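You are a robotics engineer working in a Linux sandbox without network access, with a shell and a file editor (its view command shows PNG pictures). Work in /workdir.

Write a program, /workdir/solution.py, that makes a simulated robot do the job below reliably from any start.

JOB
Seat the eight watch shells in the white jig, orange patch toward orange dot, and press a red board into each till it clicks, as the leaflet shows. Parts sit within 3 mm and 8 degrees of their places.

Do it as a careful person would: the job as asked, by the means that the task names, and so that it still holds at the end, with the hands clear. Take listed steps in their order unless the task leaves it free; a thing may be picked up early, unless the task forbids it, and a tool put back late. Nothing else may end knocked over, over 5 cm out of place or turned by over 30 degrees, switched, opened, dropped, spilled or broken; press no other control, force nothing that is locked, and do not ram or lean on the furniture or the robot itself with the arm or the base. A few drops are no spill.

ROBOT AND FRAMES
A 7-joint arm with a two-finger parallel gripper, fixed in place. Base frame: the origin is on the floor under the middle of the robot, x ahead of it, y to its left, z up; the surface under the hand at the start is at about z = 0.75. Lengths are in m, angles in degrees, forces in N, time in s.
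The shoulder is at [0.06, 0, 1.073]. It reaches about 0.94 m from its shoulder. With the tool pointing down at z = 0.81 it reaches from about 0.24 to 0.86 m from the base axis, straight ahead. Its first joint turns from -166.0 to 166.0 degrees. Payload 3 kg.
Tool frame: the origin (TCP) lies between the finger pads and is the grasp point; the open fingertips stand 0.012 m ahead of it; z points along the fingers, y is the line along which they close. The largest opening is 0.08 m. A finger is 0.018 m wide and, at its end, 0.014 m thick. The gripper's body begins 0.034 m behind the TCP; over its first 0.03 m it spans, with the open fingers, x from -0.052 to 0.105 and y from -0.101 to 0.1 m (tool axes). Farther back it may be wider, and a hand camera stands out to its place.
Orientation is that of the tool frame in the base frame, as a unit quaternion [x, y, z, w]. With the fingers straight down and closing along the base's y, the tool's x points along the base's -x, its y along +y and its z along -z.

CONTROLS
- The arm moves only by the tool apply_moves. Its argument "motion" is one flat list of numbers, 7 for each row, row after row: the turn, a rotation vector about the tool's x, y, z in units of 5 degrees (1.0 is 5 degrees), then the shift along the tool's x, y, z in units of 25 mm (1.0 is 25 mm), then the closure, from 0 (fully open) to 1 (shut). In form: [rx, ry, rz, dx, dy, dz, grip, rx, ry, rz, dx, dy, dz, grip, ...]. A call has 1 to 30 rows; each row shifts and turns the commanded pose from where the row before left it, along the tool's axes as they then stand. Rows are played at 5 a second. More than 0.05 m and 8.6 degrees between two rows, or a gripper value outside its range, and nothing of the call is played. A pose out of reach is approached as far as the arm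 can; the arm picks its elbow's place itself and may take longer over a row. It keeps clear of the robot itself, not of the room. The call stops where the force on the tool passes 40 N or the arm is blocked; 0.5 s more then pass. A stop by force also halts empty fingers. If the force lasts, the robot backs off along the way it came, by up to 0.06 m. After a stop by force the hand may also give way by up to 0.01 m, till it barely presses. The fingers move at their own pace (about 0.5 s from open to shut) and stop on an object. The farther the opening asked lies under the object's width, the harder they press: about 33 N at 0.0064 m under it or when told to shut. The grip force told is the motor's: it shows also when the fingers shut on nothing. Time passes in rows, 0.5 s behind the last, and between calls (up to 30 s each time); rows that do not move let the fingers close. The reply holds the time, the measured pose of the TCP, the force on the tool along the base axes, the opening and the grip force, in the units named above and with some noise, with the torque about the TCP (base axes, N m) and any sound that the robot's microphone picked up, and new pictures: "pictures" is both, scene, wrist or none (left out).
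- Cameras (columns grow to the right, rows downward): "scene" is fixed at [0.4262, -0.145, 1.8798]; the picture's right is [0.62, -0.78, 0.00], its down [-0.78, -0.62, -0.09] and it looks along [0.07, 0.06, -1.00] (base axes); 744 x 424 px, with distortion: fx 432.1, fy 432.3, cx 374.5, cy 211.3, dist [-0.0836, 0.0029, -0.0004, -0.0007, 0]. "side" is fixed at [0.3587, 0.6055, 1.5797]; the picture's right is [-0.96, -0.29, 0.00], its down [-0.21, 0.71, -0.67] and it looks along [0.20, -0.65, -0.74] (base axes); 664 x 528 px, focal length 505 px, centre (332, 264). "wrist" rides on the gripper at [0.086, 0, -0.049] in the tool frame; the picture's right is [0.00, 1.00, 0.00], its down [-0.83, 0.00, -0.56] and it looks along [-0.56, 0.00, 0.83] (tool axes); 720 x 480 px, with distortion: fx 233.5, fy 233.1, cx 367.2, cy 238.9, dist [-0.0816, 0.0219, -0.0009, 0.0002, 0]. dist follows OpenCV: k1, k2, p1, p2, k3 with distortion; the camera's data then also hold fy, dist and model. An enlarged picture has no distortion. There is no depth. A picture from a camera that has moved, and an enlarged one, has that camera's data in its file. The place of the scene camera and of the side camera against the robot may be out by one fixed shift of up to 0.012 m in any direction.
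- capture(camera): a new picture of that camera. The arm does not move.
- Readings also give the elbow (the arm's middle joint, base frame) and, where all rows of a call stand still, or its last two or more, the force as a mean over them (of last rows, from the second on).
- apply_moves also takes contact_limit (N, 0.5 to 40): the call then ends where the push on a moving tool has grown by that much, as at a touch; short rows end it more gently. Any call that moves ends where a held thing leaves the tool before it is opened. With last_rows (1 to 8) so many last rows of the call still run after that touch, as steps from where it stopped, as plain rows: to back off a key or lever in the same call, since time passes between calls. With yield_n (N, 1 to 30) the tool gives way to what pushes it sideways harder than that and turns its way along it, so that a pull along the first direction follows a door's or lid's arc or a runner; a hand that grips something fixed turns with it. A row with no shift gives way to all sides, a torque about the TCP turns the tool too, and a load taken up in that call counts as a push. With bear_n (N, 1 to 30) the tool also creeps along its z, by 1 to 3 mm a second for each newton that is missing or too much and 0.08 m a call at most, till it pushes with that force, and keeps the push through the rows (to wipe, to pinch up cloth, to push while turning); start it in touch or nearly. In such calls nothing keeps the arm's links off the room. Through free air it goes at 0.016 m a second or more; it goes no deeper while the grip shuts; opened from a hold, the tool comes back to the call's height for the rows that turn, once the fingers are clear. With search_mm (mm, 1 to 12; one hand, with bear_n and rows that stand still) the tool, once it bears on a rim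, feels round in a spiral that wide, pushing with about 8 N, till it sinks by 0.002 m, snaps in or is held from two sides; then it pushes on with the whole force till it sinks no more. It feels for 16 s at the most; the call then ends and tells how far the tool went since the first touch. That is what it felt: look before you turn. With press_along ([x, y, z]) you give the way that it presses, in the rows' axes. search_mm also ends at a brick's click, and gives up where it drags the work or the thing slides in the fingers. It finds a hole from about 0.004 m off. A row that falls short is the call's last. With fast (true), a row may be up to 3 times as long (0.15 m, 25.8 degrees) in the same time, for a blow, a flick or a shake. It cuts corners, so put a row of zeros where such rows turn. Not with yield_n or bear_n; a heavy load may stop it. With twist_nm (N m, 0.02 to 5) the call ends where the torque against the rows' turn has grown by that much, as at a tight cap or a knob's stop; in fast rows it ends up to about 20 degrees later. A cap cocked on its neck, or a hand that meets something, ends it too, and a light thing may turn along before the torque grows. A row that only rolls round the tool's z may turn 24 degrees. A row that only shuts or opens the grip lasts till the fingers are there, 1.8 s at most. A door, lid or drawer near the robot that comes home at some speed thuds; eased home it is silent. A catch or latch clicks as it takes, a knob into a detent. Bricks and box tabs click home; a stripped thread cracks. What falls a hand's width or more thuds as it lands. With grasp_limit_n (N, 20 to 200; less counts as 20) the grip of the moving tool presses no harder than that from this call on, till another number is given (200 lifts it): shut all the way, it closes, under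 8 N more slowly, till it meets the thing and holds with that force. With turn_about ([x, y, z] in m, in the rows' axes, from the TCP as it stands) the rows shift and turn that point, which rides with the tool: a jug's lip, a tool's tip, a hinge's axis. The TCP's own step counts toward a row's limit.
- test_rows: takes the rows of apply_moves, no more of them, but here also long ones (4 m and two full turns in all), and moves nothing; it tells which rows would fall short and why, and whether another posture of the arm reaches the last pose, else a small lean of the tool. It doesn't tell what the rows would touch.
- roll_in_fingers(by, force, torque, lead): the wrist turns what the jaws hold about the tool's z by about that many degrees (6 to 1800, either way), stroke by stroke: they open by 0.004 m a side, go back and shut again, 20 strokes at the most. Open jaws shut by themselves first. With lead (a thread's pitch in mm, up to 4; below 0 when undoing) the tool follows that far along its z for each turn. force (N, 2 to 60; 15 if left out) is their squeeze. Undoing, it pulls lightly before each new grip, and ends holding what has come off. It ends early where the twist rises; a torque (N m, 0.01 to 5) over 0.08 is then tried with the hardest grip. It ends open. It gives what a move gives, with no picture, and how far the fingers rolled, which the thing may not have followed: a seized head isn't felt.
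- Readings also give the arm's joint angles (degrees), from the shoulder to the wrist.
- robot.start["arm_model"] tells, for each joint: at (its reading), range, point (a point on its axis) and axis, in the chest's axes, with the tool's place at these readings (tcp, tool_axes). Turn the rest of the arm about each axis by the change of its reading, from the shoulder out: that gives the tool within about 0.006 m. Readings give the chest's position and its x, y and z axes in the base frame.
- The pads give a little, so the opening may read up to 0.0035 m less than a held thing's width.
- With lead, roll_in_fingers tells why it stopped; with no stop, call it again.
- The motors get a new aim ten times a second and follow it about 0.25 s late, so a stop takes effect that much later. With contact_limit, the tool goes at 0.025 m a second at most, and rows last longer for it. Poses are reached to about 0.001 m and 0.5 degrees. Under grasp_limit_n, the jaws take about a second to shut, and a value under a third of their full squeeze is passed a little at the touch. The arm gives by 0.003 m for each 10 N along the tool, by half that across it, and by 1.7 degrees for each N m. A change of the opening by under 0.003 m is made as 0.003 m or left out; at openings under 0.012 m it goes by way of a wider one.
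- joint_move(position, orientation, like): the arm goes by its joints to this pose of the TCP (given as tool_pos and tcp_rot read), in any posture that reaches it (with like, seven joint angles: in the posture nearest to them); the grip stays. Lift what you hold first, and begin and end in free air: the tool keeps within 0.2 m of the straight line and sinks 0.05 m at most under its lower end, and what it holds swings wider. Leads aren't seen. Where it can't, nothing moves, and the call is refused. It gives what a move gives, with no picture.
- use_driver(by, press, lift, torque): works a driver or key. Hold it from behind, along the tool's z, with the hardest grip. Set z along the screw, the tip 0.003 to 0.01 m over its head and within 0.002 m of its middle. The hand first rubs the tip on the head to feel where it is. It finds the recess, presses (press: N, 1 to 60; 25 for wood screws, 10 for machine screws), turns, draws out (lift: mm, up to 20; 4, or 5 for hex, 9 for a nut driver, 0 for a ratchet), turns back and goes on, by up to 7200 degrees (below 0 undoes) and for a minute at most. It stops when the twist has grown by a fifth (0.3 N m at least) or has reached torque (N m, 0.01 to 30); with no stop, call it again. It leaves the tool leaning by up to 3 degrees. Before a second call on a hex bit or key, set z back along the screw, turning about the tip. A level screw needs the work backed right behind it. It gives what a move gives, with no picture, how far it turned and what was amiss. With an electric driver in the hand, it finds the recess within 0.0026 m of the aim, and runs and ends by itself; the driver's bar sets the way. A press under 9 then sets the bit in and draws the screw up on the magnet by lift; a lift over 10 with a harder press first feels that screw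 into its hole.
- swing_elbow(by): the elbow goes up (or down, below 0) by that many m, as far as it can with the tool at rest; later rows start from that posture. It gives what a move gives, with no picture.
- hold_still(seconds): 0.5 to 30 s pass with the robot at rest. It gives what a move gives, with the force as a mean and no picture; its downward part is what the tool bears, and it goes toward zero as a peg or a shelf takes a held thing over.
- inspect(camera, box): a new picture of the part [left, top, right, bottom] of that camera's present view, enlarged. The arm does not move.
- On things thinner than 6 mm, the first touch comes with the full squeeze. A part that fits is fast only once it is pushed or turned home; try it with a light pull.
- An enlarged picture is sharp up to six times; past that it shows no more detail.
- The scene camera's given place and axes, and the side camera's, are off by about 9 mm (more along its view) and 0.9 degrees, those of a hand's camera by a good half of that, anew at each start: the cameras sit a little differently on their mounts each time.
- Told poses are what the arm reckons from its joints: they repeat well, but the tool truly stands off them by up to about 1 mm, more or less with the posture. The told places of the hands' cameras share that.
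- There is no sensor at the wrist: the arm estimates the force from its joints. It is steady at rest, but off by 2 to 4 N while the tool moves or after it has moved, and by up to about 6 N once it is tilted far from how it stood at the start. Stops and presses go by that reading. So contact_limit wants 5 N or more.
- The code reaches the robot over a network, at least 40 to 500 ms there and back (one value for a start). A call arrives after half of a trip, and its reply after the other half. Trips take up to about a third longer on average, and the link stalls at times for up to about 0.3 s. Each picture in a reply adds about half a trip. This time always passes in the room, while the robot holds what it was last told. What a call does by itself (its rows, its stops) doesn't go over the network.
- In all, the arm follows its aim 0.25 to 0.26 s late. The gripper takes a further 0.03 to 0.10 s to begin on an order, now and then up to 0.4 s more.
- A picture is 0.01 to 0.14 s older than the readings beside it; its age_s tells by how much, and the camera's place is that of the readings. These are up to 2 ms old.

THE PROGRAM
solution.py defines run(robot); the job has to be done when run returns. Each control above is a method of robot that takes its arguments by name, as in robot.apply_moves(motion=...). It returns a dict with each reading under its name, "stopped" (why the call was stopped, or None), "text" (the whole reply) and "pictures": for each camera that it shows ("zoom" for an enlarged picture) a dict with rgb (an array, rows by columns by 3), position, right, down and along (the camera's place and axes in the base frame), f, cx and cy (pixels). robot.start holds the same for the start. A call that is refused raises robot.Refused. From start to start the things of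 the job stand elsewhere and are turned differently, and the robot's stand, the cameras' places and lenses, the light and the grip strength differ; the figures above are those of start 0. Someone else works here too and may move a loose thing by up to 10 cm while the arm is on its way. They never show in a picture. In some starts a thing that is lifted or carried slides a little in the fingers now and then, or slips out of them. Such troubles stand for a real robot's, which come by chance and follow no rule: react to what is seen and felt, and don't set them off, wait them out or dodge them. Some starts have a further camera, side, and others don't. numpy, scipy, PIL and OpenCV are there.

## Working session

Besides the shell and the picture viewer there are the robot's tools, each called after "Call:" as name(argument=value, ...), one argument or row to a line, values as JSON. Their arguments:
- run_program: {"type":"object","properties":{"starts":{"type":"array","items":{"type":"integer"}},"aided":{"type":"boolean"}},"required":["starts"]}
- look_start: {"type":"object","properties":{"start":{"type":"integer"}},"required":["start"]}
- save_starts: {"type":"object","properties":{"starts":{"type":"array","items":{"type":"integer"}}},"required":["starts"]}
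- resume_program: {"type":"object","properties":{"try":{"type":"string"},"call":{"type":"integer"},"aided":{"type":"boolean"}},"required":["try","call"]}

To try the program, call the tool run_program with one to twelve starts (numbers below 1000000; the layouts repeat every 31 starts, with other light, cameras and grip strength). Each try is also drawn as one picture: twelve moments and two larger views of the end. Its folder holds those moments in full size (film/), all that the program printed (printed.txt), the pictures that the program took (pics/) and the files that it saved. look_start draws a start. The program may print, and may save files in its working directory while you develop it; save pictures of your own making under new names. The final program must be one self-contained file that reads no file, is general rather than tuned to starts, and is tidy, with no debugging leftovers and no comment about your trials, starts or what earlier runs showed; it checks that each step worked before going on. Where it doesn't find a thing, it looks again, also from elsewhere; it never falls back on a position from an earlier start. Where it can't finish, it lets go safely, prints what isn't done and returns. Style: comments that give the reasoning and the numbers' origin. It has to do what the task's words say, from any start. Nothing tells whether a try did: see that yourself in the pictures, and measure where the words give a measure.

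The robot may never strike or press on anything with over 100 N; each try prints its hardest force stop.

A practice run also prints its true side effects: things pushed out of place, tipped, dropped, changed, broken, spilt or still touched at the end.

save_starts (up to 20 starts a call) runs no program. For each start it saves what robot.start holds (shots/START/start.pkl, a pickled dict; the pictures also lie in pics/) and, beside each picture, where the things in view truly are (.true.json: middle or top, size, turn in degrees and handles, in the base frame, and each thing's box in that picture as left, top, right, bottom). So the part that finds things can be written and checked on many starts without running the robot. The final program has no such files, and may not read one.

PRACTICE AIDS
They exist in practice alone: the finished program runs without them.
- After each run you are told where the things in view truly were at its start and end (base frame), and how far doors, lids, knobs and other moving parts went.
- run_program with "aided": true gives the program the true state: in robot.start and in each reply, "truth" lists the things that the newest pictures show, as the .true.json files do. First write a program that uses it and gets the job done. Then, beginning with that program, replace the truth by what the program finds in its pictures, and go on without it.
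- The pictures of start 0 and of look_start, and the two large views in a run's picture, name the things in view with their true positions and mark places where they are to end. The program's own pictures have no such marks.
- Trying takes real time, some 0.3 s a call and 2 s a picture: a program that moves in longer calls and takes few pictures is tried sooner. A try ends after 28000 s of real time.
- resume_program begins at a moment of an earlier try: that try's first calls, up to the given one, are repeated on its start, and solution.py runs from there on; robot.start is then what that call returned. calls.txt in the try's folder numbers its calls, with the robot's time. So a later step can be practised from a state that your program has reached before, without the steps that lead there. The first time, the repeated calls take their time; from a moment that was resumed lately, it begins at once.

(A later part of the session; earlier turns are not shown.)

```bash
cd /workdir && sed -n 1,300p src/d_job.py
```

```text
# ---------------------------------------------------------------- the job

HOVER = 55 * MM   # From this far back the camera sees a part whole, past the fingertips.
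LET_GO = 11 * MM  # Opened by this, the fingers clear a nest's floor, 7.6 mm wider than a shell.


def hand_points(opening, kind=None, held=None):
    """Points on the hand and on what it holds, in the tool's frame."""
    load = [carry(held, kind.body)] if kind else []
    return np.vstack([HAND_POINTS, finger_points(opening)] + load)


class Job:
    def __init__(self, robot):
        self.robot, self.arm = robot, Arm(robot)
        self.grips = {kind: all_grips(kind) for kind in (SHELL, BOARD)}
        self.jig = self.terrain = None
        self.home = self.arm.tool
        self.parts = []           # All that are known, but for the one in the hand.
        self.load = None          # The part in the hand, posed in the tool's frame.
        self.failed_grips = []    # Tool poses that were tried in vain.
        self.stuck = []           # Places of parts that can't be got loose.
        self.surveys = 0
        self.surveyed = False     # Whether the loose parts lie where they were last seen.

    # ------------------------------------------------------------ getting about

    def hand(self):
        load = (self.load.kind, self.load.pose) if self.load else ()
        return hand_points(self.arm.opening, *load)

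    def heights(self, without=None):
        return self.terrain.with_parts([part for part in self.parts if part is not without])

    def travel(self, goal):
        """Go up, across and down to a pose. The way is kept low, so that a part that slips
        falls only a few cm, but over anything loose, which may have been moved."""
        arm, points = self.arm, self.hand()
        heights = cv2.dilate(np.maximum(self.heights(), self.terrain.table + 0.04), np.ones((21, 21)))
        straight = arm.route(goal)
        swell, routes = np.sin(np.linspace(0, np.pi, len(straight)))[:, None], []
        sideways = unit(np.cross(UP, straight[:, :3, 3] - SHOULDER))
        # A bow gets round the leaflet or the robot's base; a lean keeps the wrist bent in a turn.
        for bow, lean in product((0, -0.06, 0.06, -0.14, 0.14), (0, 20)):
            turns = Rotation.from_rotvec(lean * swell * sideways, degrees=True).as_matrix()
            route = twist_evenly(pose(turns @ straight[:, :3, :3],
                                      straight[:, :3, 3] + bow * swell * self.jig[:3, 1]))
            swept = carry(route, points)
            lifts = (self.terrain.under(swept, heights) - swept[..., 2]).max(axis=1) + 0.008
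            route[:, 2, 3] = np.maximum(route[:, 2, 3], (route[:, 2, 3] + lifts).max())
            cost = (300 * abs(bow) + 0.2 * lean + 600 * ramp(lifts.max())
                    + np.minimum(strain(route), 2000).mean())
            routes.append((cost, list(route)))
        route = min(routes, key=lambda entry: entry[0])[1]
        arm.run_through([route[0], *route, route[-1], goal])  # Doubled, corners aren't cut.
        arm.raise_elbow()

    def rise(self, by=0.045):
        self.arm.move(shift(z=by) @ self.arm.tool)

    # ------------------------------------------------------------ looking

    def find_jig(self):
        """Find the jig, first toward the table's middle as the scene camera shows it, and
        calibrate the wrist camera on it."""
        arm = self.arm
        scene = View(self.robot.capture(camera="scene")["pictures"]["scene"])
        table = blobs(colours(scene.rgb)["table"], 3000)
        middle = np.median(scene.on_plane(np.vstack(table)[::20], TABLE_Z), axis=0) if table \
            else arm.tool[:3, 3]
        for turn, reach in ((0, 0.53), (0, 0.44), (25, 0.5), (-25, 0.5), (50, 0.5), (-50, 0.5)):
            goal = (shift(*SHOULDER[:2]) @ spin("z", heading(middle - SHOULDER) + turn)
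                    @ shift(reach, 0, TABLE_Z + 0.24) @ DOWN)
            arm.run_through(twist_evenly(arm.route(goal)))
            jig = spot_jig(arm.picture())
            if jig is not None:
                break
        else:
            raise Trouble("the jig isn't to be seen")
        self.jig, self.terrain = jig, Terrain(jig)
        # Turns about the vertical show the camera's sideways error, leans its error in height.
        views = []
        for yaw, pitch, roll, height in ((90, 0, 18, 0.11), (90, 0, -18, 0.11), (180, 25, 0, 0.13),
                                         (170, 0, 0, 0.13), (90, 0, 0, 0.11), (10, 25, 0, 0.13),
                                         (0, 0, 0, 0.07)):
            turn = spin("z", yaw) @ DOWN @ spin("y", pitch) @ spin("x", roll)
            self.travel(handy(jig @ shift(z=height) @ turn))
            views.append(arm.picture())
        arm.correction, self.jig = calibrate(views, jig)
        self.terrain = Terrain(self.jig)
        self.home = handy(self.jig @ shift(0, -0.1, 0.3) @ spin("z", 90) @ DOWN)

    def look_at(self, kind, point, tries=2):
        """The pose of a part of this kind near a point, from close by, or None. Glare or a
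        battery may hide it, so each further try is from another side."""
        tools = np.concatenate([shift(*point) @ spin("z", np.arange(0, 360, 15)) @ DOWN @ shift(x, 0, -z)
                                for x, z in ((0, 0.12), (0.07, 0.13), (0.15, 0.2))])
        heights, points = self.heights(), self.hand()
        costs = (strain(tools) + 300 * norm(tools[:, :3, 3] - point, axis=1)
                 + 0.05 * angle(tools[:, :3, 0], self.arm.tool[:3, 0]))
        fits = [(FAIR_FIT, None)]
        for _ in range(tries):
            index, _ = cheapest(
                costs, lambda i: 20 * self.terrain.crowding(carry(tools[i], points), heights))
            if index is None:
                break
            self.travel(tools[index])
            fits.append(search(self.arm.close_up(point, 0.04), kind, point, 0.025))
            if fits[-1][0] > GOOD_FIT:
                break
            costs += 100 * (angle(tools[:, :3, 0], tools[index, :3, 0]) < 80)
        return best_fit(fits)[1]

    def survey(self):
        """Map the table from above, and look closely at all that may be a loose part."""
        self.arm.open(FULL_OPENING)
        # The fingers pass over the leaflet's top. Each survey is from somewhat other places.
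        aside, back = ((0, 0.1), (0.05, 0.15), (-0.05, 0.06))[self.surveys % 3]
        self.surveys += 1
        views = []
        for x in (0, -0.3, 0.3):
            self.travel(handy(self.jig @ shift(x + aside, -back, 0.36) @ spin("z", 90) @ DOWN))
            views.append(self.arm.picture())
        self.terrain = Terrain(self.jig, views)
        self.parts = [part for part in self.parts if part.nest is not None]
        # Of several sightings of one thing, that from the nearest camera is kept.
        sightings = sorted(((norm(point - view.pose[:3, 3]), kind, point) for view in views
                            for kind, point in self.terrain.sightings(view)), key=lambda s: s[0])
        waiting = []
        for _, kind, point in sightings:
            if not any(kind is other and norm(point - place) < 0.022 for other, place in waiting):
                waiting.append((kind, point))
        while waiting:
            # Boards come first, since their dark pieces may have been taken for shells.
            waiting.sort(key=lambda s: (s[0] is SHELL, norm(s[1] - self.arm.tool[:3, 3])))
            kind, point = waiting.pop(0)
            known = any(norm(part.body - point, axis=1).min() < 0.01 if kind is SHELL
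                        else part.kind is BOARD and norm((part.place - point)[:2]) < 0.018
                        for part in self.parts)
            if not known and sum(part.kind is kind for part in self.parts) < len(NESTS):
                self.note(kind, self.look_at(kind, point))
        self.surveyed = True

    def note(self, kind, frame):
        """Enter a part that was seen at this pose, if any; gives its entry."""
        if frame is None:
            return None
        part = next((part for part in self.parts
                     if part.kind is kind and apart(part.pose, frame)[0] < 0.01), None)
        if part is None:
            part = Part(kind, frame)
            self.parts.append(part)
        if not part.clicked:  # Lifting a board that has clicked would take its shell along.
            part.pose = frame
            part.nest = next((nest for nest in range(len(NESTS)) if self.sits(kind, frame, nest)), None)
        return part

    def sits(self, kind, frame, nest):
        """Whether a part at this pose is down in that nest. The limits are its play there and
        the error of measuring; on a guide or a rim it would be 3.5 mm higher or tilted."""
        local = inv(self.jig @ NESTS[nest] @ shift(z=kind.seat_z)) @ frame
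        return (norm(local[:2, 3]) < 2.5 * MM and abs(local[2, 3]) < 1.8 * MM
                and tilt(local) < 3.5 and abs(heading(local[:3, 0])) < 7)

    def seated(self, kind, nest):
        return next((part for part in self.parts if part.kind is kind and part.nest == nest), None)

    def look_again(self, kind, guess, within=0.012):
        """The pose of a part that is in view from where the hand is, or None."""
        return locate(self.arm.close_up(guess[:3, 3], 0.02 + within), kind, guess, within)

    def look_for(self, kind, guess):
        """The same, but going to look from other sides if need be."""
        frame = self.look_again(kind, guess)
        return self.look_at(kind, guess[:3, 3], tries=3) if frame is None else frame

    def confirm(self, part):
        """Measure a loose part anew; somebody may have moved it."""
        frame = self.look_for(part.kind, part.pose)
        if frame is None or apart(frame, part.pose)[0] > 6 * MM:
            raise Trouble(f"the {part.kind.name} is no longer where it was")
        part.pose = frame

    def check_load(self):
        """Measure how the part lies in the fingers; tells whether it was seen."""
        if not self.arm.holding:
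            raise Trouble(f"the {self.load.kind.name} slipped out of the fingers")
        frame = self.look_again(self.load.kind, self.arm.tool @ self.load.pose, 0.015)
        if frame is not None:
            self.load.pose = inv(self.arm.tool) @ frame
        return frame is not None

    # ------------------------------------------------------------ taking and putting down

    def failures_near(self, tools):
        """A cost for how often about these tool poses have been tried in vain."""
        return 35 * sum((norm(tools[:, :3, 3] - failed[:3, 3], axis=1) < 0.012)
                        & (norm(tools[:, :3, :3] - failed[:3, :3], axis=(1, 2)) < 0.4)
                        for failed in self.failed_grips)

    def best_grip(self, part, later=0, move=(0, 0, 0)):
        """The best grip on a part as it lies, or as it would after a move, and its cost.
        `later` is what each grip will cost once the part is lifted."""
        grips, heights = self.grips[part.kind], self.heights(without=part)
        tools = shift(*move) @ part.pose @ np.array([grip.tool for grip in grips])
        costs = (np.array([grip.cost for grip in grips]) + later + 0.2 * (180 - tilt(tools))
                 + 0.05 * angle(tools[:, :3, 0], self.arm.tool[:3, 0]) + self.failures_near(tools)
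                 + np.maximum(strain(tools), strain(tools @ shift(z=-HOVER))))
        way_in = pose(place=np.outer((0, -0.006, -0.012, -HOVER), UP))
        index, cost = cheapest(costs, lambda i: self.terrain.crowding(
            carry(tools[i] @ way_in, hand_points(grips[i].opening)).reshape(-1, 3), heights))
        # Lifting it would throw over a part that leans on it, so that one should go first.
        for other in self.parts:
            if other is not part and norm(other.place - part.place) < 0.07:
                gaps = other.body[:, None] - part.body
                over = gaps[norm(gaps[..., :2], axis=2) < 3 * MM, 2]
                cost += 300 * (len(over) > 0 and over.mean() > 0)
        return (None if index is None else grips[index]), cost

    def close_in(self, tool, kind):
        """Come to a pose at a part along the fingers, feeling the last 20 mm of the way."""
        distance, turn = apart(self.arm.tool, tool @ shift(z=-HOVER))
        if distance > 6 * MM or turn > 4:
            self.travel(tool @ shift(z=-HOVER))
        self.arm.move(tool @ shift(z=-0.02))
        if self.arm.feel(tool) > 3 * MM:
            raise Trouble(f"the hand touched something on its way to the {kind.name}")

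    def grasp(self, part, later):
        """Look at a part once more from just above it, and shut the fingers on it."""
        arm, (grip, _) = self.arm, self.best_grip(part, later)
        for _ in range(3):
            if grip is None:
                break
            arm.open(grip.opening)
            self.failed_grips.append(part.pose @ grip.tool)  # Struck off again if it works.
            self.travel(part.pose @ grip.tool @ shift(z=-HOVER))
            self.failed_grips.pop()
            self.confirm(part)
            grip, _ = self.best_grip(part, later)
            if grip and apart(arm.tool, part.pose @ grip.tool)[1] < 15:
                break
        if grip is None:
            raise Trouble(f"no grip reaches the {part.kind.name} at {part.place.round(2)}")
        tool = part.pose @ grip.tool
        self.failed_grips.append(tool)
        if abs(arm.opening - grip.opening) > MM:
            arm.open(grip.opening)
        self.close_in(tool, part.kind)
        arm.open(0)
        if not arm.holding or abs(arm.opening - grip.width) > 3 * MM:
            arm.open(grip.opening)
            raise Trouble(f"the fingers didn't get hold of the {part.kind.name}")
        self.failed_grips.pop()
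        self.parts.remove(part)
        self.load = Part(part.kind, grip.held)

    def best_slide(self, board):
        """The straight move over the table after which a board is easiest to take, or None."""
        terrain, heights = self.terrain, self.heights(without=board)
        spots = carry(self.jig, lattice(range(-480, 481, 15), range(-270, 301, 15), [0]))
        # It may come down from the mat, but not from the jig.
        spots = spots[abs(terrain.under(spots) - terrain.under(board.place[None])) < 5 * MM]
        moves = (spots - board.place) * (1, 1, 0)
        moves = moves[norm(moves, axis=1) < 0.2]
        costs = [500 * norm(move) + terrain.crowding(
            np.linspace(board.body, board.body + move, 21)[2:].reshape(-1, 3), heights) for move in moves]
        index, _ = cheapest(costs, lambda i: self.best_grip(board, move=moves[i])[1])
        return None if index is None else moves[index]

    def slide(self, board):
        """Draw a board that no grip reaches along under the shut fingertips; gives its entry.
        An edge of the tips is enough for that, so the hand may lean any way and reaches farther."""
        arm, terrain, move = self.arm, self.terrain, self.best_slide(board)
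        if move is None:
            return board
        touches = carry(board.pose, [*lattice((-9, -2, 6), (-7, 0, 7), [BOARD_TOP / MM]),
                                     BOARD.motor + (0, 5 * MM, 1.5 * MM)])
        edges = np.concatenate([shift(*touch) @ spin("z", np.arange(0, 360, 10)) @ DOWN @ spin("y", pitch)
                                for touch in touches for pitch in range(12, 49, 6)])
        tools = edges @ shift(9 * MM, 0, -TIP)
        way = pose(place=np.linspace(0, move, 11) - 3 * MM * UP)  # Pressing takes them that low.
        points, with_board, without = hand_points(0), self.heights(), self.heights(without=board)
        # The tips creep ahead of the board by some 5 mm, so they should start at its rear.
        costs = (6000 * (edges[:, :3, 3] - board.place) @ unit(move) + self.failures_near(tools)
                 + strain(way[0] @ tools) + strain(way[-1] @ tools))
        index, _ = cheapest(costs, lambda i: terrain.crowding(carry(tools[i], points), with_board) / 2
                            + terrain.crowding(carry(way @ tools[i], points).reshape(-1, 3), without))
        if index is None:
            return board
        tool = tools[index]
        self.failed_grips.append(tool)  # That only counts if the board stays here.
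        arm.open(0)
        self.travel(tool @ shift(z=-HOVER))
        self.confirm(board)
        self.close_in(shift(z=3 * MM) @ tool, BOARD)
        arm.bear(tool, 7)  # With less, the tool's scatter would lift the tips now and then.
        arm.follow(line(arm.aim, way[-1] @ arm.aim, 4 * MM), pressing=True)
```

```bash
cd /workdir && sed -n 300,600p src/d_job.py
```

```text
        arm.follow(line(arm.aim, way[-1] @ arm.aim, 4 * MM), pressing=True)
        self.rise(0.03)
        self.parts.remove(board)
        for share in (1, 0.6, 0.2):  # It may have stayed behind.
            frame = self.look_at(BOARD, board.place + share * move)
            if frame is not None:
                return self.note(BOARD, frame)
        raise Trouble("the board isn't where it was slid to")

    def pick(self, parts, later=0):
        """Take the easiest of these parts and lift it. A board that is wedged between the nests
        is eased out, with a new look and a new grip after each try."""
        arm, futile = self.arm, 0
        part = min(parts, key=lambda part: self.best_grip(part, later)[1])
        misses = sum(apart(failed, part.pose)[0] < 0.045 for failed in self.failed_grips)
        # At 300 a grip is rolled, twisted, cramped and at the end of the reach, all at once.
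        if part.kind is BOARD and self.best_grip(part)[1] + 100 * misses > 300:
            part = self.slide(part)
        for _ in range(8):
            self.grasp(part, later)
            ways = ways_out(inv(self.jig) @ part.pose) if part.kind is BOARD else []
            if ways:
                arm.open(0, force=200)
                for force, turn, length in ways[futile % len(ways)]:
                    arm.ease(self.jig[:3, :3] @ force, self.jig[:3, :3] @ turn, length)
            if arm.feel(shift(z=0.012) @ arm.tool, force=14) < 3 * MM and arm.holding:
                return self.rise(0.021)
            before, part = part.body, self.leave()
            futile += norm(part.body - before, axis=1).max() < 2 * MM
            if futile > 3:
                break
        self.stuck.append(part.place)
        raise Trouble(f"the {part.kind.name} at {part.place.round(2)} is stuck")

    def release(self):
        """Let go and draw back; gives the pose that the part should have."""
        frame = self.arm.tool @ self.load.pose
        self.arm.open(self.arm.opening + LET_GO)
        self.load = None
        self.arm.move(self.arm.tool @ shift(z=-0.015), step=4 * MM)
        self.arm.move(self.arm.aim @ shift(z=0.015 - HOVER))
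        return frame

    def leave(self):
        """Let go of the part and see how it lies; gives its entry."""
        kind = self.load.kind
        part = self.note(kind, self.look_for(kind, self.release()))
        if part is None:
            raise Trouble(f"the {kind.name} isn't where it was let go")
        return part

    def set_aside(self, nest=0):
        """Put the part in the hand on a free spot of the table, where it is easy to take with
        the grip that suits that nest best."""
        kind, terrain, heights = self.load.kind, self.terrain, self.heights()
        grips = self.grips[kind]
        grip = grips[np.argmin([grip.cost for grip in grips] + self.grip_costs_at(kind, nest))]
        free = cv2.distanceTransform(np.uint8(heights < terrain.table + MM), cv2.DIST_L2, 5) * MM
        # The table reaches 350 mm in front of the jig and 550 to its sides.
        spots = carry(self.jig, lattice(range(-420, 421, 20), range(-280, 101, 20), [-PLATE / MM]))
        spots = spots[terrain.under(spots, free) > 0.052]
        frames = (pose(self.jig[:3, :3], spots)[:, None] @ spin("z", np.arange(0, 360, 45))).reshape(-1, 4, 4)
        tools, next_tools = frames @ inv(self.load.pose), frames @ grip.tool
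        costs = strain(tools) + 3 * strain(next_tools) + 0.02 * angle(frames[:, :3, 0], self.jig[:3, 0])
        costs += 40 * sum(norm(frames[:, :3, 3] - end[:3, 3], axis=1) for end in (self.jig, self.arm.tool))
        points, next_points = self.hand(), hand_points(grip.opening)
        index, _ = cheapest(costs, lambda i: 5 * terrain.crowding(
            np.vstack([carry(tools[i], points), carry(next_tools[i], next_points)]) + 4 * MM * UP, heights))
        if index is None:
            raise Trouble(f"there is no spot to put the {kind.name} down")
        self.travel(shift(z=0.03) @ tools[index])
        self.check_load()
        self.arm.move(shift(z=0.012) @ frames[index] @ inv(self.load.pose))
        self.arm.feel(frames[index] @ inv(self.load.pose), MM)
        return self.leave()

    # ------------------------------------------------------------ assembling

    def seat_costs(self, kind, nest, holds, slack):
        """The strain of putting a part into a nest, for each way to hold it. It is infinite unless
        the hand is about upright and clear of everything, its fingers in the gaps of the nest,
        and its camera high enough to see in; `slack` widens these angles."""
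        (axis, width, _), heights = kind.grips[0], self.heights()
        tools = self.jig @ NESTS[nest] @ shift(z=kind.seat_z) @ inv(holds)
        fitting = ((abs(angle(tools[:, :3, 1], self.jig[:3, :3] @ axis) - 90) > 78 - slack)
                   & (tilt(tools) > 150 - slack) & (angle(tools[:, :3, 0], UP) < 98 + slack))
        fitting[fitting] = [np.isfinite(self.terrain.crowding(points, heights))
                            for points in carry(tools[fitting], hand_points(width + LET_GO))]
        return np.where(fitting, strain(tools), np.inf)

    def grip_costs_at(self, kind, nest, detour=250):
        """The same for each grip, with room for the degree or two that a part turns in the jaws.
        A grip that can't put it in costs the detour of taking it anew."""
        holds = [grip.held.round(6) for grip in self.grips[kind]]
        holds, which = np.unique(holds, axis=0, return_inverse=True)
        return np.minimum(self.seat_costs(kind, nest, holds, -1.5)[which.ravel()], detour)

    def fits_as_held(self, nest, slack=0):
        return np.isfinite(self.seat_costs(self.load.kind, nest, self.load.pose[None], slack)[0])

    def find_seat(self, kind, nest):
        """Where the part has to go, measured in the posture that will put it there: the arm's
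        errors of up to 1 mm change with its posture, and the fits have no more play than that."""
        seat = self.jig @ NESTS[nest]
        # Up and back, so that the part in the hand doesn't hide its seat.
        tool = seat @ inv(self.load.pose)
        self.travel(pose(place=0.055 * UP - 0.022 * unit(tool[:3, 0] * (1, 1, 0))) @ tool)
        if kind is SHELL:
            view = self.arm.picture()
            floor = sample(view.rgb, view.project(carry(seat, lattice(range(-16, 13, 2), range(-14, 15, 2), [0])))[None])
            if np.mean(colours(floor)["pale"] & (floor[..., 1] > 0.5 * floor[..., 1].max())) < 0.9:
                raise Trouble("something lies in the nest")
            dots = [(n, pixel) for n, pixel in measure_dots(view, self.jig)
                    if norm(DOTS[n] - DOTS[nest]) < 0.11]
            # The pull toward no shift is a dot's error, 0.15 mm, over the arm's, 0.6 mm.
            fit = least_squares(lambda x: np.r_[dot_misses(view, shift(*x * MM) @ self.jig, dots), x / 4],
                                np.zeros(3))
            return shift(*fit.x * MM) @ seat
        shell = self.seated(SHELL, nest)
        frame = self.look_again(SHELL, shell.pose, 0.008)
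        if frame is None or not self.sits(SHELL, frame, nest):
            shell.nest = None
            raise Trouble("the shell isn't free in its nest")
        return levelled(frame) @ shift(z=CATCHES)

    def put_in(self, nest):
        """Lower the part in the hand into its nest and let go of it there."""
        arm, kind = self.arm, self.load.kind
        arm.clicked = False  # A light catch may already click as the board is set down.
        for _ in range(5):
            seat = self.find_seat(kind, nest)
            arm.move(shift(z=0.013) @ seat @ inv(self.load.pose))
            if not (self.check_load() and self.fits_as_held(nest, slack=6)):
                break
            # Rims and guides stand 4 mm over the seat. Each row scatters anew, so the part is
            # lined up just above them and goes down in one; on a rim that makes 13 N at most.
            goal = seat @ inv(self.load.pose)
            arm.settle(shift(z=5.7 * MM) @ goal)
            arm.follow([shift(z=0.2 * MM) @ goal] * 2, pressing=True)
            self.check_load()
            local = inv(seat) @ arm.tool @ self.load.pose
            if arm.clicked or (local[2, 3] < 1.3 * MM and tilt(local) < 3):
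                part = self.note(kind, self.look_again(kind, self.release(), 0.008))
                if part is None or part.nest != nest:
                    raise Trouble(f"the {kind.name} didn't stay in its seat")
                return
            arm.move(shift(z=0.008) @ arm.tool, step=2 * MM)
        raise Trouble(f"the {kind.name} doesn't go in as it is held")

    def press(self, board):
        """Press a board with the shut fingers until it clicks."""
        arm = self.arm
        # The shut fingertips are 26 x 18 mm and only fit lengthwise into the shell.
        on_top = shift(z=BOARD_TOP + TIP) @ spin("z", 90) @ DOWN
        self.travel(shift(z=0.045) @ levelled(board.pose) @ on_top)
        arm.open(0)
        nest, frame = board.nest, self.look_again(BOARD, board.pose, 0.008)
        if frame is None or not self.sits(BOARD, frame, nest):
            board.nest = None
            raise Trouble("the board doesn't lie in its shell")
        touch = levelled(frame) @ on_top
        arm.bear(touch, 33)  # Push fits take up to 25 N; the arm stops itself at 40.
        board.clicked, arm.clicked = arm.clicked, False
        arm.move(shift(z=0.03) @ touch, step=6 * MM)
        if not board.clicked:
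            raise Trouble("the board didn't click")

    def loose(self, kind=None):
        return [part for part in self.parts if part.nest is None and kind in (None, part.kind)
                and not self.stuck_near(part.place, 0.008)]

    def stuck_near(self, point, within):
        return any(norm(place - point) < within for place in self.stuck)

    def in_the_way(self):
        """Loose parts on the plate, or where the last batteries and the fingers stand out over it."""
        return [part for part in self.loose() if np.any(np.all(
            abs(carry(inv(self.jig), part.body)[:, :2] - (0.008, 0)) < (0.142, 0.076), axis=1))]

    def is_done(self, kind, nest):
        part = self.seated(kind, nest)
        return part is not None and (kind is SHELL or part.clicked)

    def is_due(self, kind, nest):
        return (not self.is_done(kind, nest) and (kind is SHELL or self.seated(SHELL, nest))
                and not self.stuck_near((self.jig @ NESTS[nest])[:3, 3], 0.05))

    def fill(self, kind, nest):
        """Get a part of this kind into that nest; a board is also pressed home."""
        if not self.surveyed:
            self.survey()
        for _ in range(len(self.in_the_way())):
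            self.pick(self.in_the_way())
            self.check_load()
            self.set_aside()
        if not self.seated(kind, nest):
            choice = self.loose(kind)
            if not choice:
                raise Trouble(f"no loose {kind.name} is to be seen")
            # One detour counts as much as a grip with 2 mm of room; a further one, far more.
            for detour in (45, 250, 250):
                self.pick(choice, self.grip_costs_at(kind, nest, detour))
                if self.check_load() and self.fits_as_held(nest):
                    break
                choice = [self.set_aside(nest)]
            else:
                raise Trouble(f"the {kind.name} can't be held as it has to go in")
            self.put_in(nest)
        if kind is BOARD:
            self.press(self.seated(BOARD, nest))

    def check_nests(self):
        """Look at each finished module once more."""
        for board in [part for part in self.parts if part.clicked]:
            frame = self.look_at(BOARD, board.place, tries=3)
            if frame is None or not self.sits(BOARD, frame, board.nest):
                self.parts.remove(board)
                raise Trouble("a board has left its seat")

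    def free_hand(self):
        """After a mishap: put down what is held, and draw the hand back."""
        arm = self.arm
        try:
            twist = arm.reading["joint angles"][6] + 45
            if abs(twist) > 160:  # At its end, the last joint bars any other move.
                arm.move(arm.tool @ spin("z", -twist / 4))
            self.rise(0.03)
            arm.raise_elbow()
            if abs(arm.reading["joint angles"][4]) > 110 or arm.reading["joint angles"][5] < 3:
                arm.unwind(self.home)  # The wrist has flipped over.
            if self.load and arm.holding:
                self.check_load()
                self.set_aside()
        except (Trouble, self.robot.Refused) as trouble:
            print(f"While freeing the hand: {trouble}.")
            if self.load and arm.holding:  # Down where it is, until it touches.
                arm.feel(shift(z=self.terrain.table - arm.tool[2, 3]) @ arm.tool, force=6)
                arm.open(arm.opening + 8 * MM)
                arm.follow(line(arm.aim, arm.aim @ shift(z=-HOVER), 5 * MM))
        self.load = None

    def work(self):
        """Go through the leaflet's steps; gives those that are left."""
        steps = [(SHELL, 0), (BOARD, 0), *product((SHELL, BOARD), range(1, len(NESTS)))]
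        failures, calibrated = Counter(), False
        while sum(failures.values()) < 30:
            step = None
            try:
                if not calibrated:
                    self.find_jig()
                    calibrated = True
                step = next((step for step in steps if self.is_due(*step) and failures[step] < 6), None)
                if step is None:
                    self.check_nests()
                    self.travel(self.home)
                    break
                self.fill(*step)
            except (Trouble, self.robot.Refused) as trouble:
                print(f"Trouble: {trouble}.")
                failures[step] += 1
                self.surveyed = False
                self.free_hand()
        return [step for step in steps if not self.is_done(*step)]


def run(robot):
    left = Job(robot).work()
    if left:
        print("Not done:", ", ".join(f"{kind.name} in nest {nest + 1}" for kind, nest in left))
    else:
        print("All eight shells are seated, and each board has clicked home.")
```

```bash
cd /workdir && ls dev | tr '\n' ' '; echo; ls -la runs/044_start1 runs/044_start2 runs/041_start357 | head -80; cat dev/odd.py; echo ------; cat dev/of.py; echo ------; cat dev/t12.py
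```

```text
base.py c317.py cal.py call.py cp.py cv.py cw.py cx.py debug.py dots.png ds.pkl ds.py dv.py dv2.py e1.py e2.py e3.py e4.py e5.py e6.py e7.py e8.py ed.py ed10.py ed9.py exp1.py fh.py fitm.py ga.py gs.py joint.py k9.py lf.py lf2.py mc.py mc2.py mc3.py mc4.py mc5.py mc6.py mc7.py mont.py odd.py of.py ov.py pc.py po.py sol.py sol_old.py solution_043.py sv.py t1.py t10.py t11.py t12.py t2.py t3.py t4.py t5.py t6.py t6b.py t7.py t7p.py t8.py t9.py tb.py tb2.py tb3.py tv.py ub.py us.py wl.sh x.png 
runs/041_start357:
total 1748
drwxr-xr-x   2 agent agent    4096 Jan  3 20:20 .
drwxr-xr-x 190 agent agent    4096 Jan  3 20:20 ..
-rw-r--r--   1 agent agent    2740 Jan  1  1970 calls.txt
-rw-r--r--   1 agent agent 1559993 Jan  1  1970 film.png
-rw-r--r--   1 agent agent    5568 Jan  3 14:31 log.txt
-rw-r--r--   1 agent agent   23918 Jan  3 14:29 map1.png
-rw-r--r--   1 agent agent   23533 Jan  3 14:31 map2.png
-rw-r--r--   1 agent agent     940 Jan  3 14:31 printed.txt
-rw-r--r--   1 agent agent   13892 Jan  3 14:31 readings.txt
-rw-r--r--   1 agent agent   88201 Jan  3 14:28 solution.py
-rw-r--r--   1 agent agent   24200 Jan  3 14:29 survey1.pkl
-rw-r--r--   1 agent agent   24145 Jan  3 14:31 survey2.pkl

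runs/044_start1:
total 12576
drwxr-xr-x   2 agent agent    4096 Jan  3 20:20 .
drwxr-xr-x 190 agent agent    4096 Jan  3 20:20 ..
-rw-r--r--   1 agent agent   19838 Jan  1  1970 calls.txt
-rw-r--r--   1 agent agent 1399697 Jan  1  1970 film.png
-rw-r--r--   1 agent agent   34225 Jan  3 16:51 log.txt
-rw-r--r--   1 agent agent   24276 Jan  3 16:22 map1.png
-rw-r--r--   1 agent agent   24028 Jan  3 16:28 map2.png
-rw-r--r--   1 agent agent   22995 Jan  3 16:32 map3.png
-rw-r--r--   1 agent agent   21894 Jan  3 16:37 map4.png
-rw-r--r--   1 agent agent   22255 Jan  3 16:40 map5.png
-rw-r--r--   1 agent agent   23160 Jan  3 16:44 map6.png
-rw-r--r--   1 agent agent  929002 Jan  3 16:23 odd1.pkl
-rw-r--r--   1 agent agent 2062323 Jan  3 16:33 odd2.pkl
-rw-r--r--   1 agent agent 2075688 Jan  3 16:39 odd3.pkl
-rw-r--r--   1 agent agent 1860199 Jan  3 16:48 odd4.pkl
-rw-r--r--   1 agent agent 1940816 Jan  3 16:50 odd5.pkl
-rw-r--r--   1 agent agent 2013089 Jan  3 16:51 odd6.pkl
-rw-r--r--   1 agent agent      29 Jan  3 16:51 printed.txt
-rw-r--r--   1 agent agent  102466 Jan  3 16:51 readings.txt
-rw-r--r--   1 agent agent   92594 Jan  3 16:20 solution.py
-rw-r--r--   1 agent agent   23150 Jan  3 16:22 survey1.pkl
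-rw-r--r--   1 agent agent   25190 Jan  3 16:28 survey2.pkl
-rw-r--r--   1 agent agent   24961 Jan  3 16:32 survey3.pkl
-rw-r--r--   1 agent agent   24966 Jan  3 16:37 survey4.pkl
-rw-r--r--   1 agent agent   24891 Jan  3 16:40 survey5.pkl
-rw-r--r--   1 agent agent   25147 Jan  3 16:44 survey6.pkl

runs/044_start2:
total 12444
drwxr-xr-x   2 agent agent    4096 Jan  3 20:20 .
drwxr-xr-x 190 agent agent    4096 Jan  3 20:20 ..
-rw-r--r--   1 agent agent   20513 Jan  1  1970 calls.txt
-rw-r--r--   1 agent agent 1511613 Jan  1  1970 film.png
-rw-r--r--   1 agent agent   31668 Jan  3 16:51 log.txt
-rw-r--r--   1 agent agent   23883 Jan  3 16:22 map1.png
-rw-r--r--   1 agent agent 2362729 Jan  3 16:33 odd1.pkl
-rw-r--r--   1 agent agent 2190477 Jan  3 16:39 odd2.pkl
-rw-r--r--   1 agent agent 2197016 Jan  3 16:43 odd3.pkl
-rw-r--r--   1 agent agent 2119283 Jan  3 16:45 odd4.pkl
-rw-r--r--   1 agent agent 2021966 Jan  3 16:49 odd5.pkl
-rw-r--r--   1 agent agent      28 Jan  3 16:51 printed.txt
-rw-r--r--   1 agent agent  114568 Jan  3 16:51 readings.txt
-rw-r--r--   1 agent agent   92594 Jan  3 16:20 solution.py
-rw-r--r--   1 agent agent   22554 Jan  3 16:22 survey1.pkl
import sys, glob, pickle, numpy as np, cv2
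sys.path.insert(0, '/workdir/dev')
import sol as S
def load(f):
    d = pickle.load(open(f, 'rb')); vs = []
    for x in d['views']:
        v = S.View.__new__(S.View); v.__dict__.update(x)
        v.rgb = np.float32(cv2.imdecode(x['rgb'], 1)); v.fingers = np.float32(np.unpackbits(x['fingers'])[:v.rgb.shape[0]*v.rgb.shape[1]].reshape(v.rgb.shape[:2])); vs.append(v)
    return d['truth'], vs
if __name__ == '__main__':
    rows = []
    for f in sorted(glob.glob(sys.argv[1])):
        t, vs = load(f); print(f, t, len(vs))
        ims = [cv2.resize(np.uint8(v.rgb[..., ::-1]), (300, 200), interpolation=cv2.INTER_AREA) for v in vs[:2]] + [np.zeros((200, 300, 3), np.uint8)] * (2 - len(vs[:2]))
        im = np.hstack(ims); cv2.putText(im, f.split('_')[-1] + ' %d' % t['tilt'], (3, 14), 0, 0.45, (0, 255, 255)); rows.append(im)
    if len(rows) % 2: rows.append(rows[0] * 0)
    cv2.imwrite('/workdir/dev/x.png', np.vstack([np.hstack(rows[i:i + 2]) for i in range(0, len(rows), 2)]))
------
import sys, time; sys.path.insert(0, '/workdir/dev')
from odd import *
from sol import *
np.set_printoptions(suppress=True, precision=1)
def P(s, f): return '%.2f' % s + ('' if f is None else ' %s y%.0f t%.0f' % (f[:3, 3] * 1000, heading(f[:3, 0]), tilt(f)))
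for f in sorted(glob.glob(sys.argv[1])):
    t, vs = load(f); kind = BOARD if 'board' in t['name'] else SHELL
    near = np.r_[t['centre'][:2], 0.756 if t['centre'][2] < 0.775 else 0.772]
    print(f[5:], kind.name, t['centre'], t['yaw'], t['tilt']); t0 = time.process_time()
    for v in vs:
        print('    flat', P(*search(v, kind, near, 0.025)), '| steep', P(*best_fit(search(v, kind, near + r * MM * UP, 0.025, STEEP_TURNS) for r in (0, 8, 16, -8))),
          '| under', P(*best_fit(search(v, kind.underside, near + r * MM * UP, 0.025) for r in (0, 8, 16, -8))))
    print('    cpu %.0f' % (time.process_time() - t0))
------


# ---- practice: how do parts land?
def _run(robot):
    rng = np.random.default_rng(int(abs(robot.start['tool_pos'][0]) * 1e4))
    job = Job(robot); arm = job.arm
    job.find_jig(); job.survey()
    for _ in range(len(job.in_the_way())):
        job.pick(job.in_the_way()); job.check_load(); job.set_aside()
    names = {SHELL: 'bare watch shell', BOARD: 'red watch board'}
    odd = 0
    for n in range(34):
        kind = SHELL if n % 4 == 3 else BOARD
        try:
            far = sorted(job.loose(kind), key=lambda p: -norm(p.place - job.jig[:3, 3]) + 0.15 * rng.random())
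            far = [p for p in far if job.best_grip(p)[1] < 150 and not (kind is BOARD and ways_out(inv(job.jig) @ p.pose))]
            if not far: continue
            part = far[0]; src = part.place.copy()
            job.pick([part]); job.check_load()
            nest = int(rng.integers(8))
            if norm(src - job.jig[:3, 3]) < 0.16:
                goal = job.jig @ shift((0.3 if kind is BOARD else -0.3) + rng.uniform(-.05, .05), rng.uniform(-0.1, 0.03), 0.05) @ inv(job.load.pose)
            else:
                goal = shift(z=0.055) @ job.jig @ NESTS[nest] @ inv(job.load.pose)
            if not np.isfinite(strain(goal)):
                job.set_aside(); continue
            rows = []
            arm.run_through = lambda corners, step=0.035: rows.extend(row for a, b in zip([arm.aim, *corners], corners) for row in line(a, b, step))
            re = arm.raise_elbow; arm.raise_elbow = lambda: None
            job.travel(goal); del arm.run_through; del arm.raise_elbow
            k = int(rng.integers(3, len(rows) - 1)); rows = rows[:k + 4]
            if len(rows) > 28:
                arm.follow(rows[:-20]); k -= len(rows) - 20; rows = rows[-20:]
            motion = []
            for i, (a, b) in enumerate(zip([arm.aim] + rows, rows)):
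                step = inv(a) @ b
                motion += [*Rotation.from_matrix(step[:3, :3]).as_rotvec(degrees=True) / 5, *step[:3, 3] / 0.025, 1 if i < k else 1 - (arm.opening + 0.012) / 0.08]
            arm.closure = motion[-1]
            arm.reading = robot.apply_moves(motion=[float(v) for v in motion]); arm.aim = arm.tool
            drop = (rows[min(k, len(rows) - 1)] @ job.load.pose)[:3, 3]; job.load = None
            job.rise(0.03)
            job.travel(handy(shift(*drop[:2], 0.75 + 0.2) @ levelled(arm.tool @ DOWN) @ shift(*-(levelled(arm.tool @ DOWN) @ np.eye(4))[:3, 3] * 0) @ DOWN) if False else handy(pose((levelled(arm.tool @ DOWN) @ DOWN)[:3, :3], (*drop[:2], 0.95))))
            r = robot.capture(camera='wrist'); truth = r['truth']; truth = truth['things'] if isinstance(truth, dict) else truth
            known = [p.place for p in job.parts if p.kind is kind] + getattr(job, 'odd', [])
            new = [t for t in truth if t['name'] == names[kind] and all(norm(np.array(t['centre'])[:2] - p[:2]) > 0.016 for p in known)]
            if not new: print('@@ DROP', kind.name, 'unseen'); job.survey(); continue
            t = min(new, key=lambda t: norm(np.array(t['centre']) - drop)); c = np.array(t['centre'])
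            print('@@ DROP', kind.name, 'h %.0f' % ((drop[2] - 0.75) * 1000), 'tilt', t['tilt'], 'moved %.0f' % (norm((c - drop)[:2]) * 1000), 'at', ((inv(job.jig) @ (*c, 1))[:3] * 1000).round(), 'foot', t['foot_top_z'])
            if t['tilt'] > 40:
                odd += 1; job.odd = getattr(job, 'odd', []) + [c]; views = []
                arm.open(0.08)
                for yaw in (0, 90, 180, 270):
                    tool = shift(*c[:2], 0.756) @ spin('z', yaw + heading(c - SHOULDER)) @ DOWN @ shift(0, 0, -0.12)
                    if np.isfinite(strain(tool)) and np.isfinite(job.terrain.crowding(carry(tool, job.hand()), job.heights())):
                        job.travel(tool); v = arm.close_up(c, 0.04); d = dict(v.__dict__); d['rgb'] = cv2.imencode('.png', np.uint8(v.rgb))[1]; d['fingers'] = np.packbits(v.fingers > 0.5); views.append(d)
                _pk.dump(dict(truth=t, views=views), open('odd%d.pkl' % odd, 'wb'))
            else:
                f = job.look_at(kind, np.r_[c[:2], t['foot_top_z'][0] + 0.005])
                if f is None: print('@@ NOT FOUND'); job.odd = getattr(job, 'odd', []) + [c]
                else: job.note(kind, f).nest = None
        except (Trouble, robot.Refused) as e:
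            print('Trouble', e); job.free_hand(); job.survey()
```

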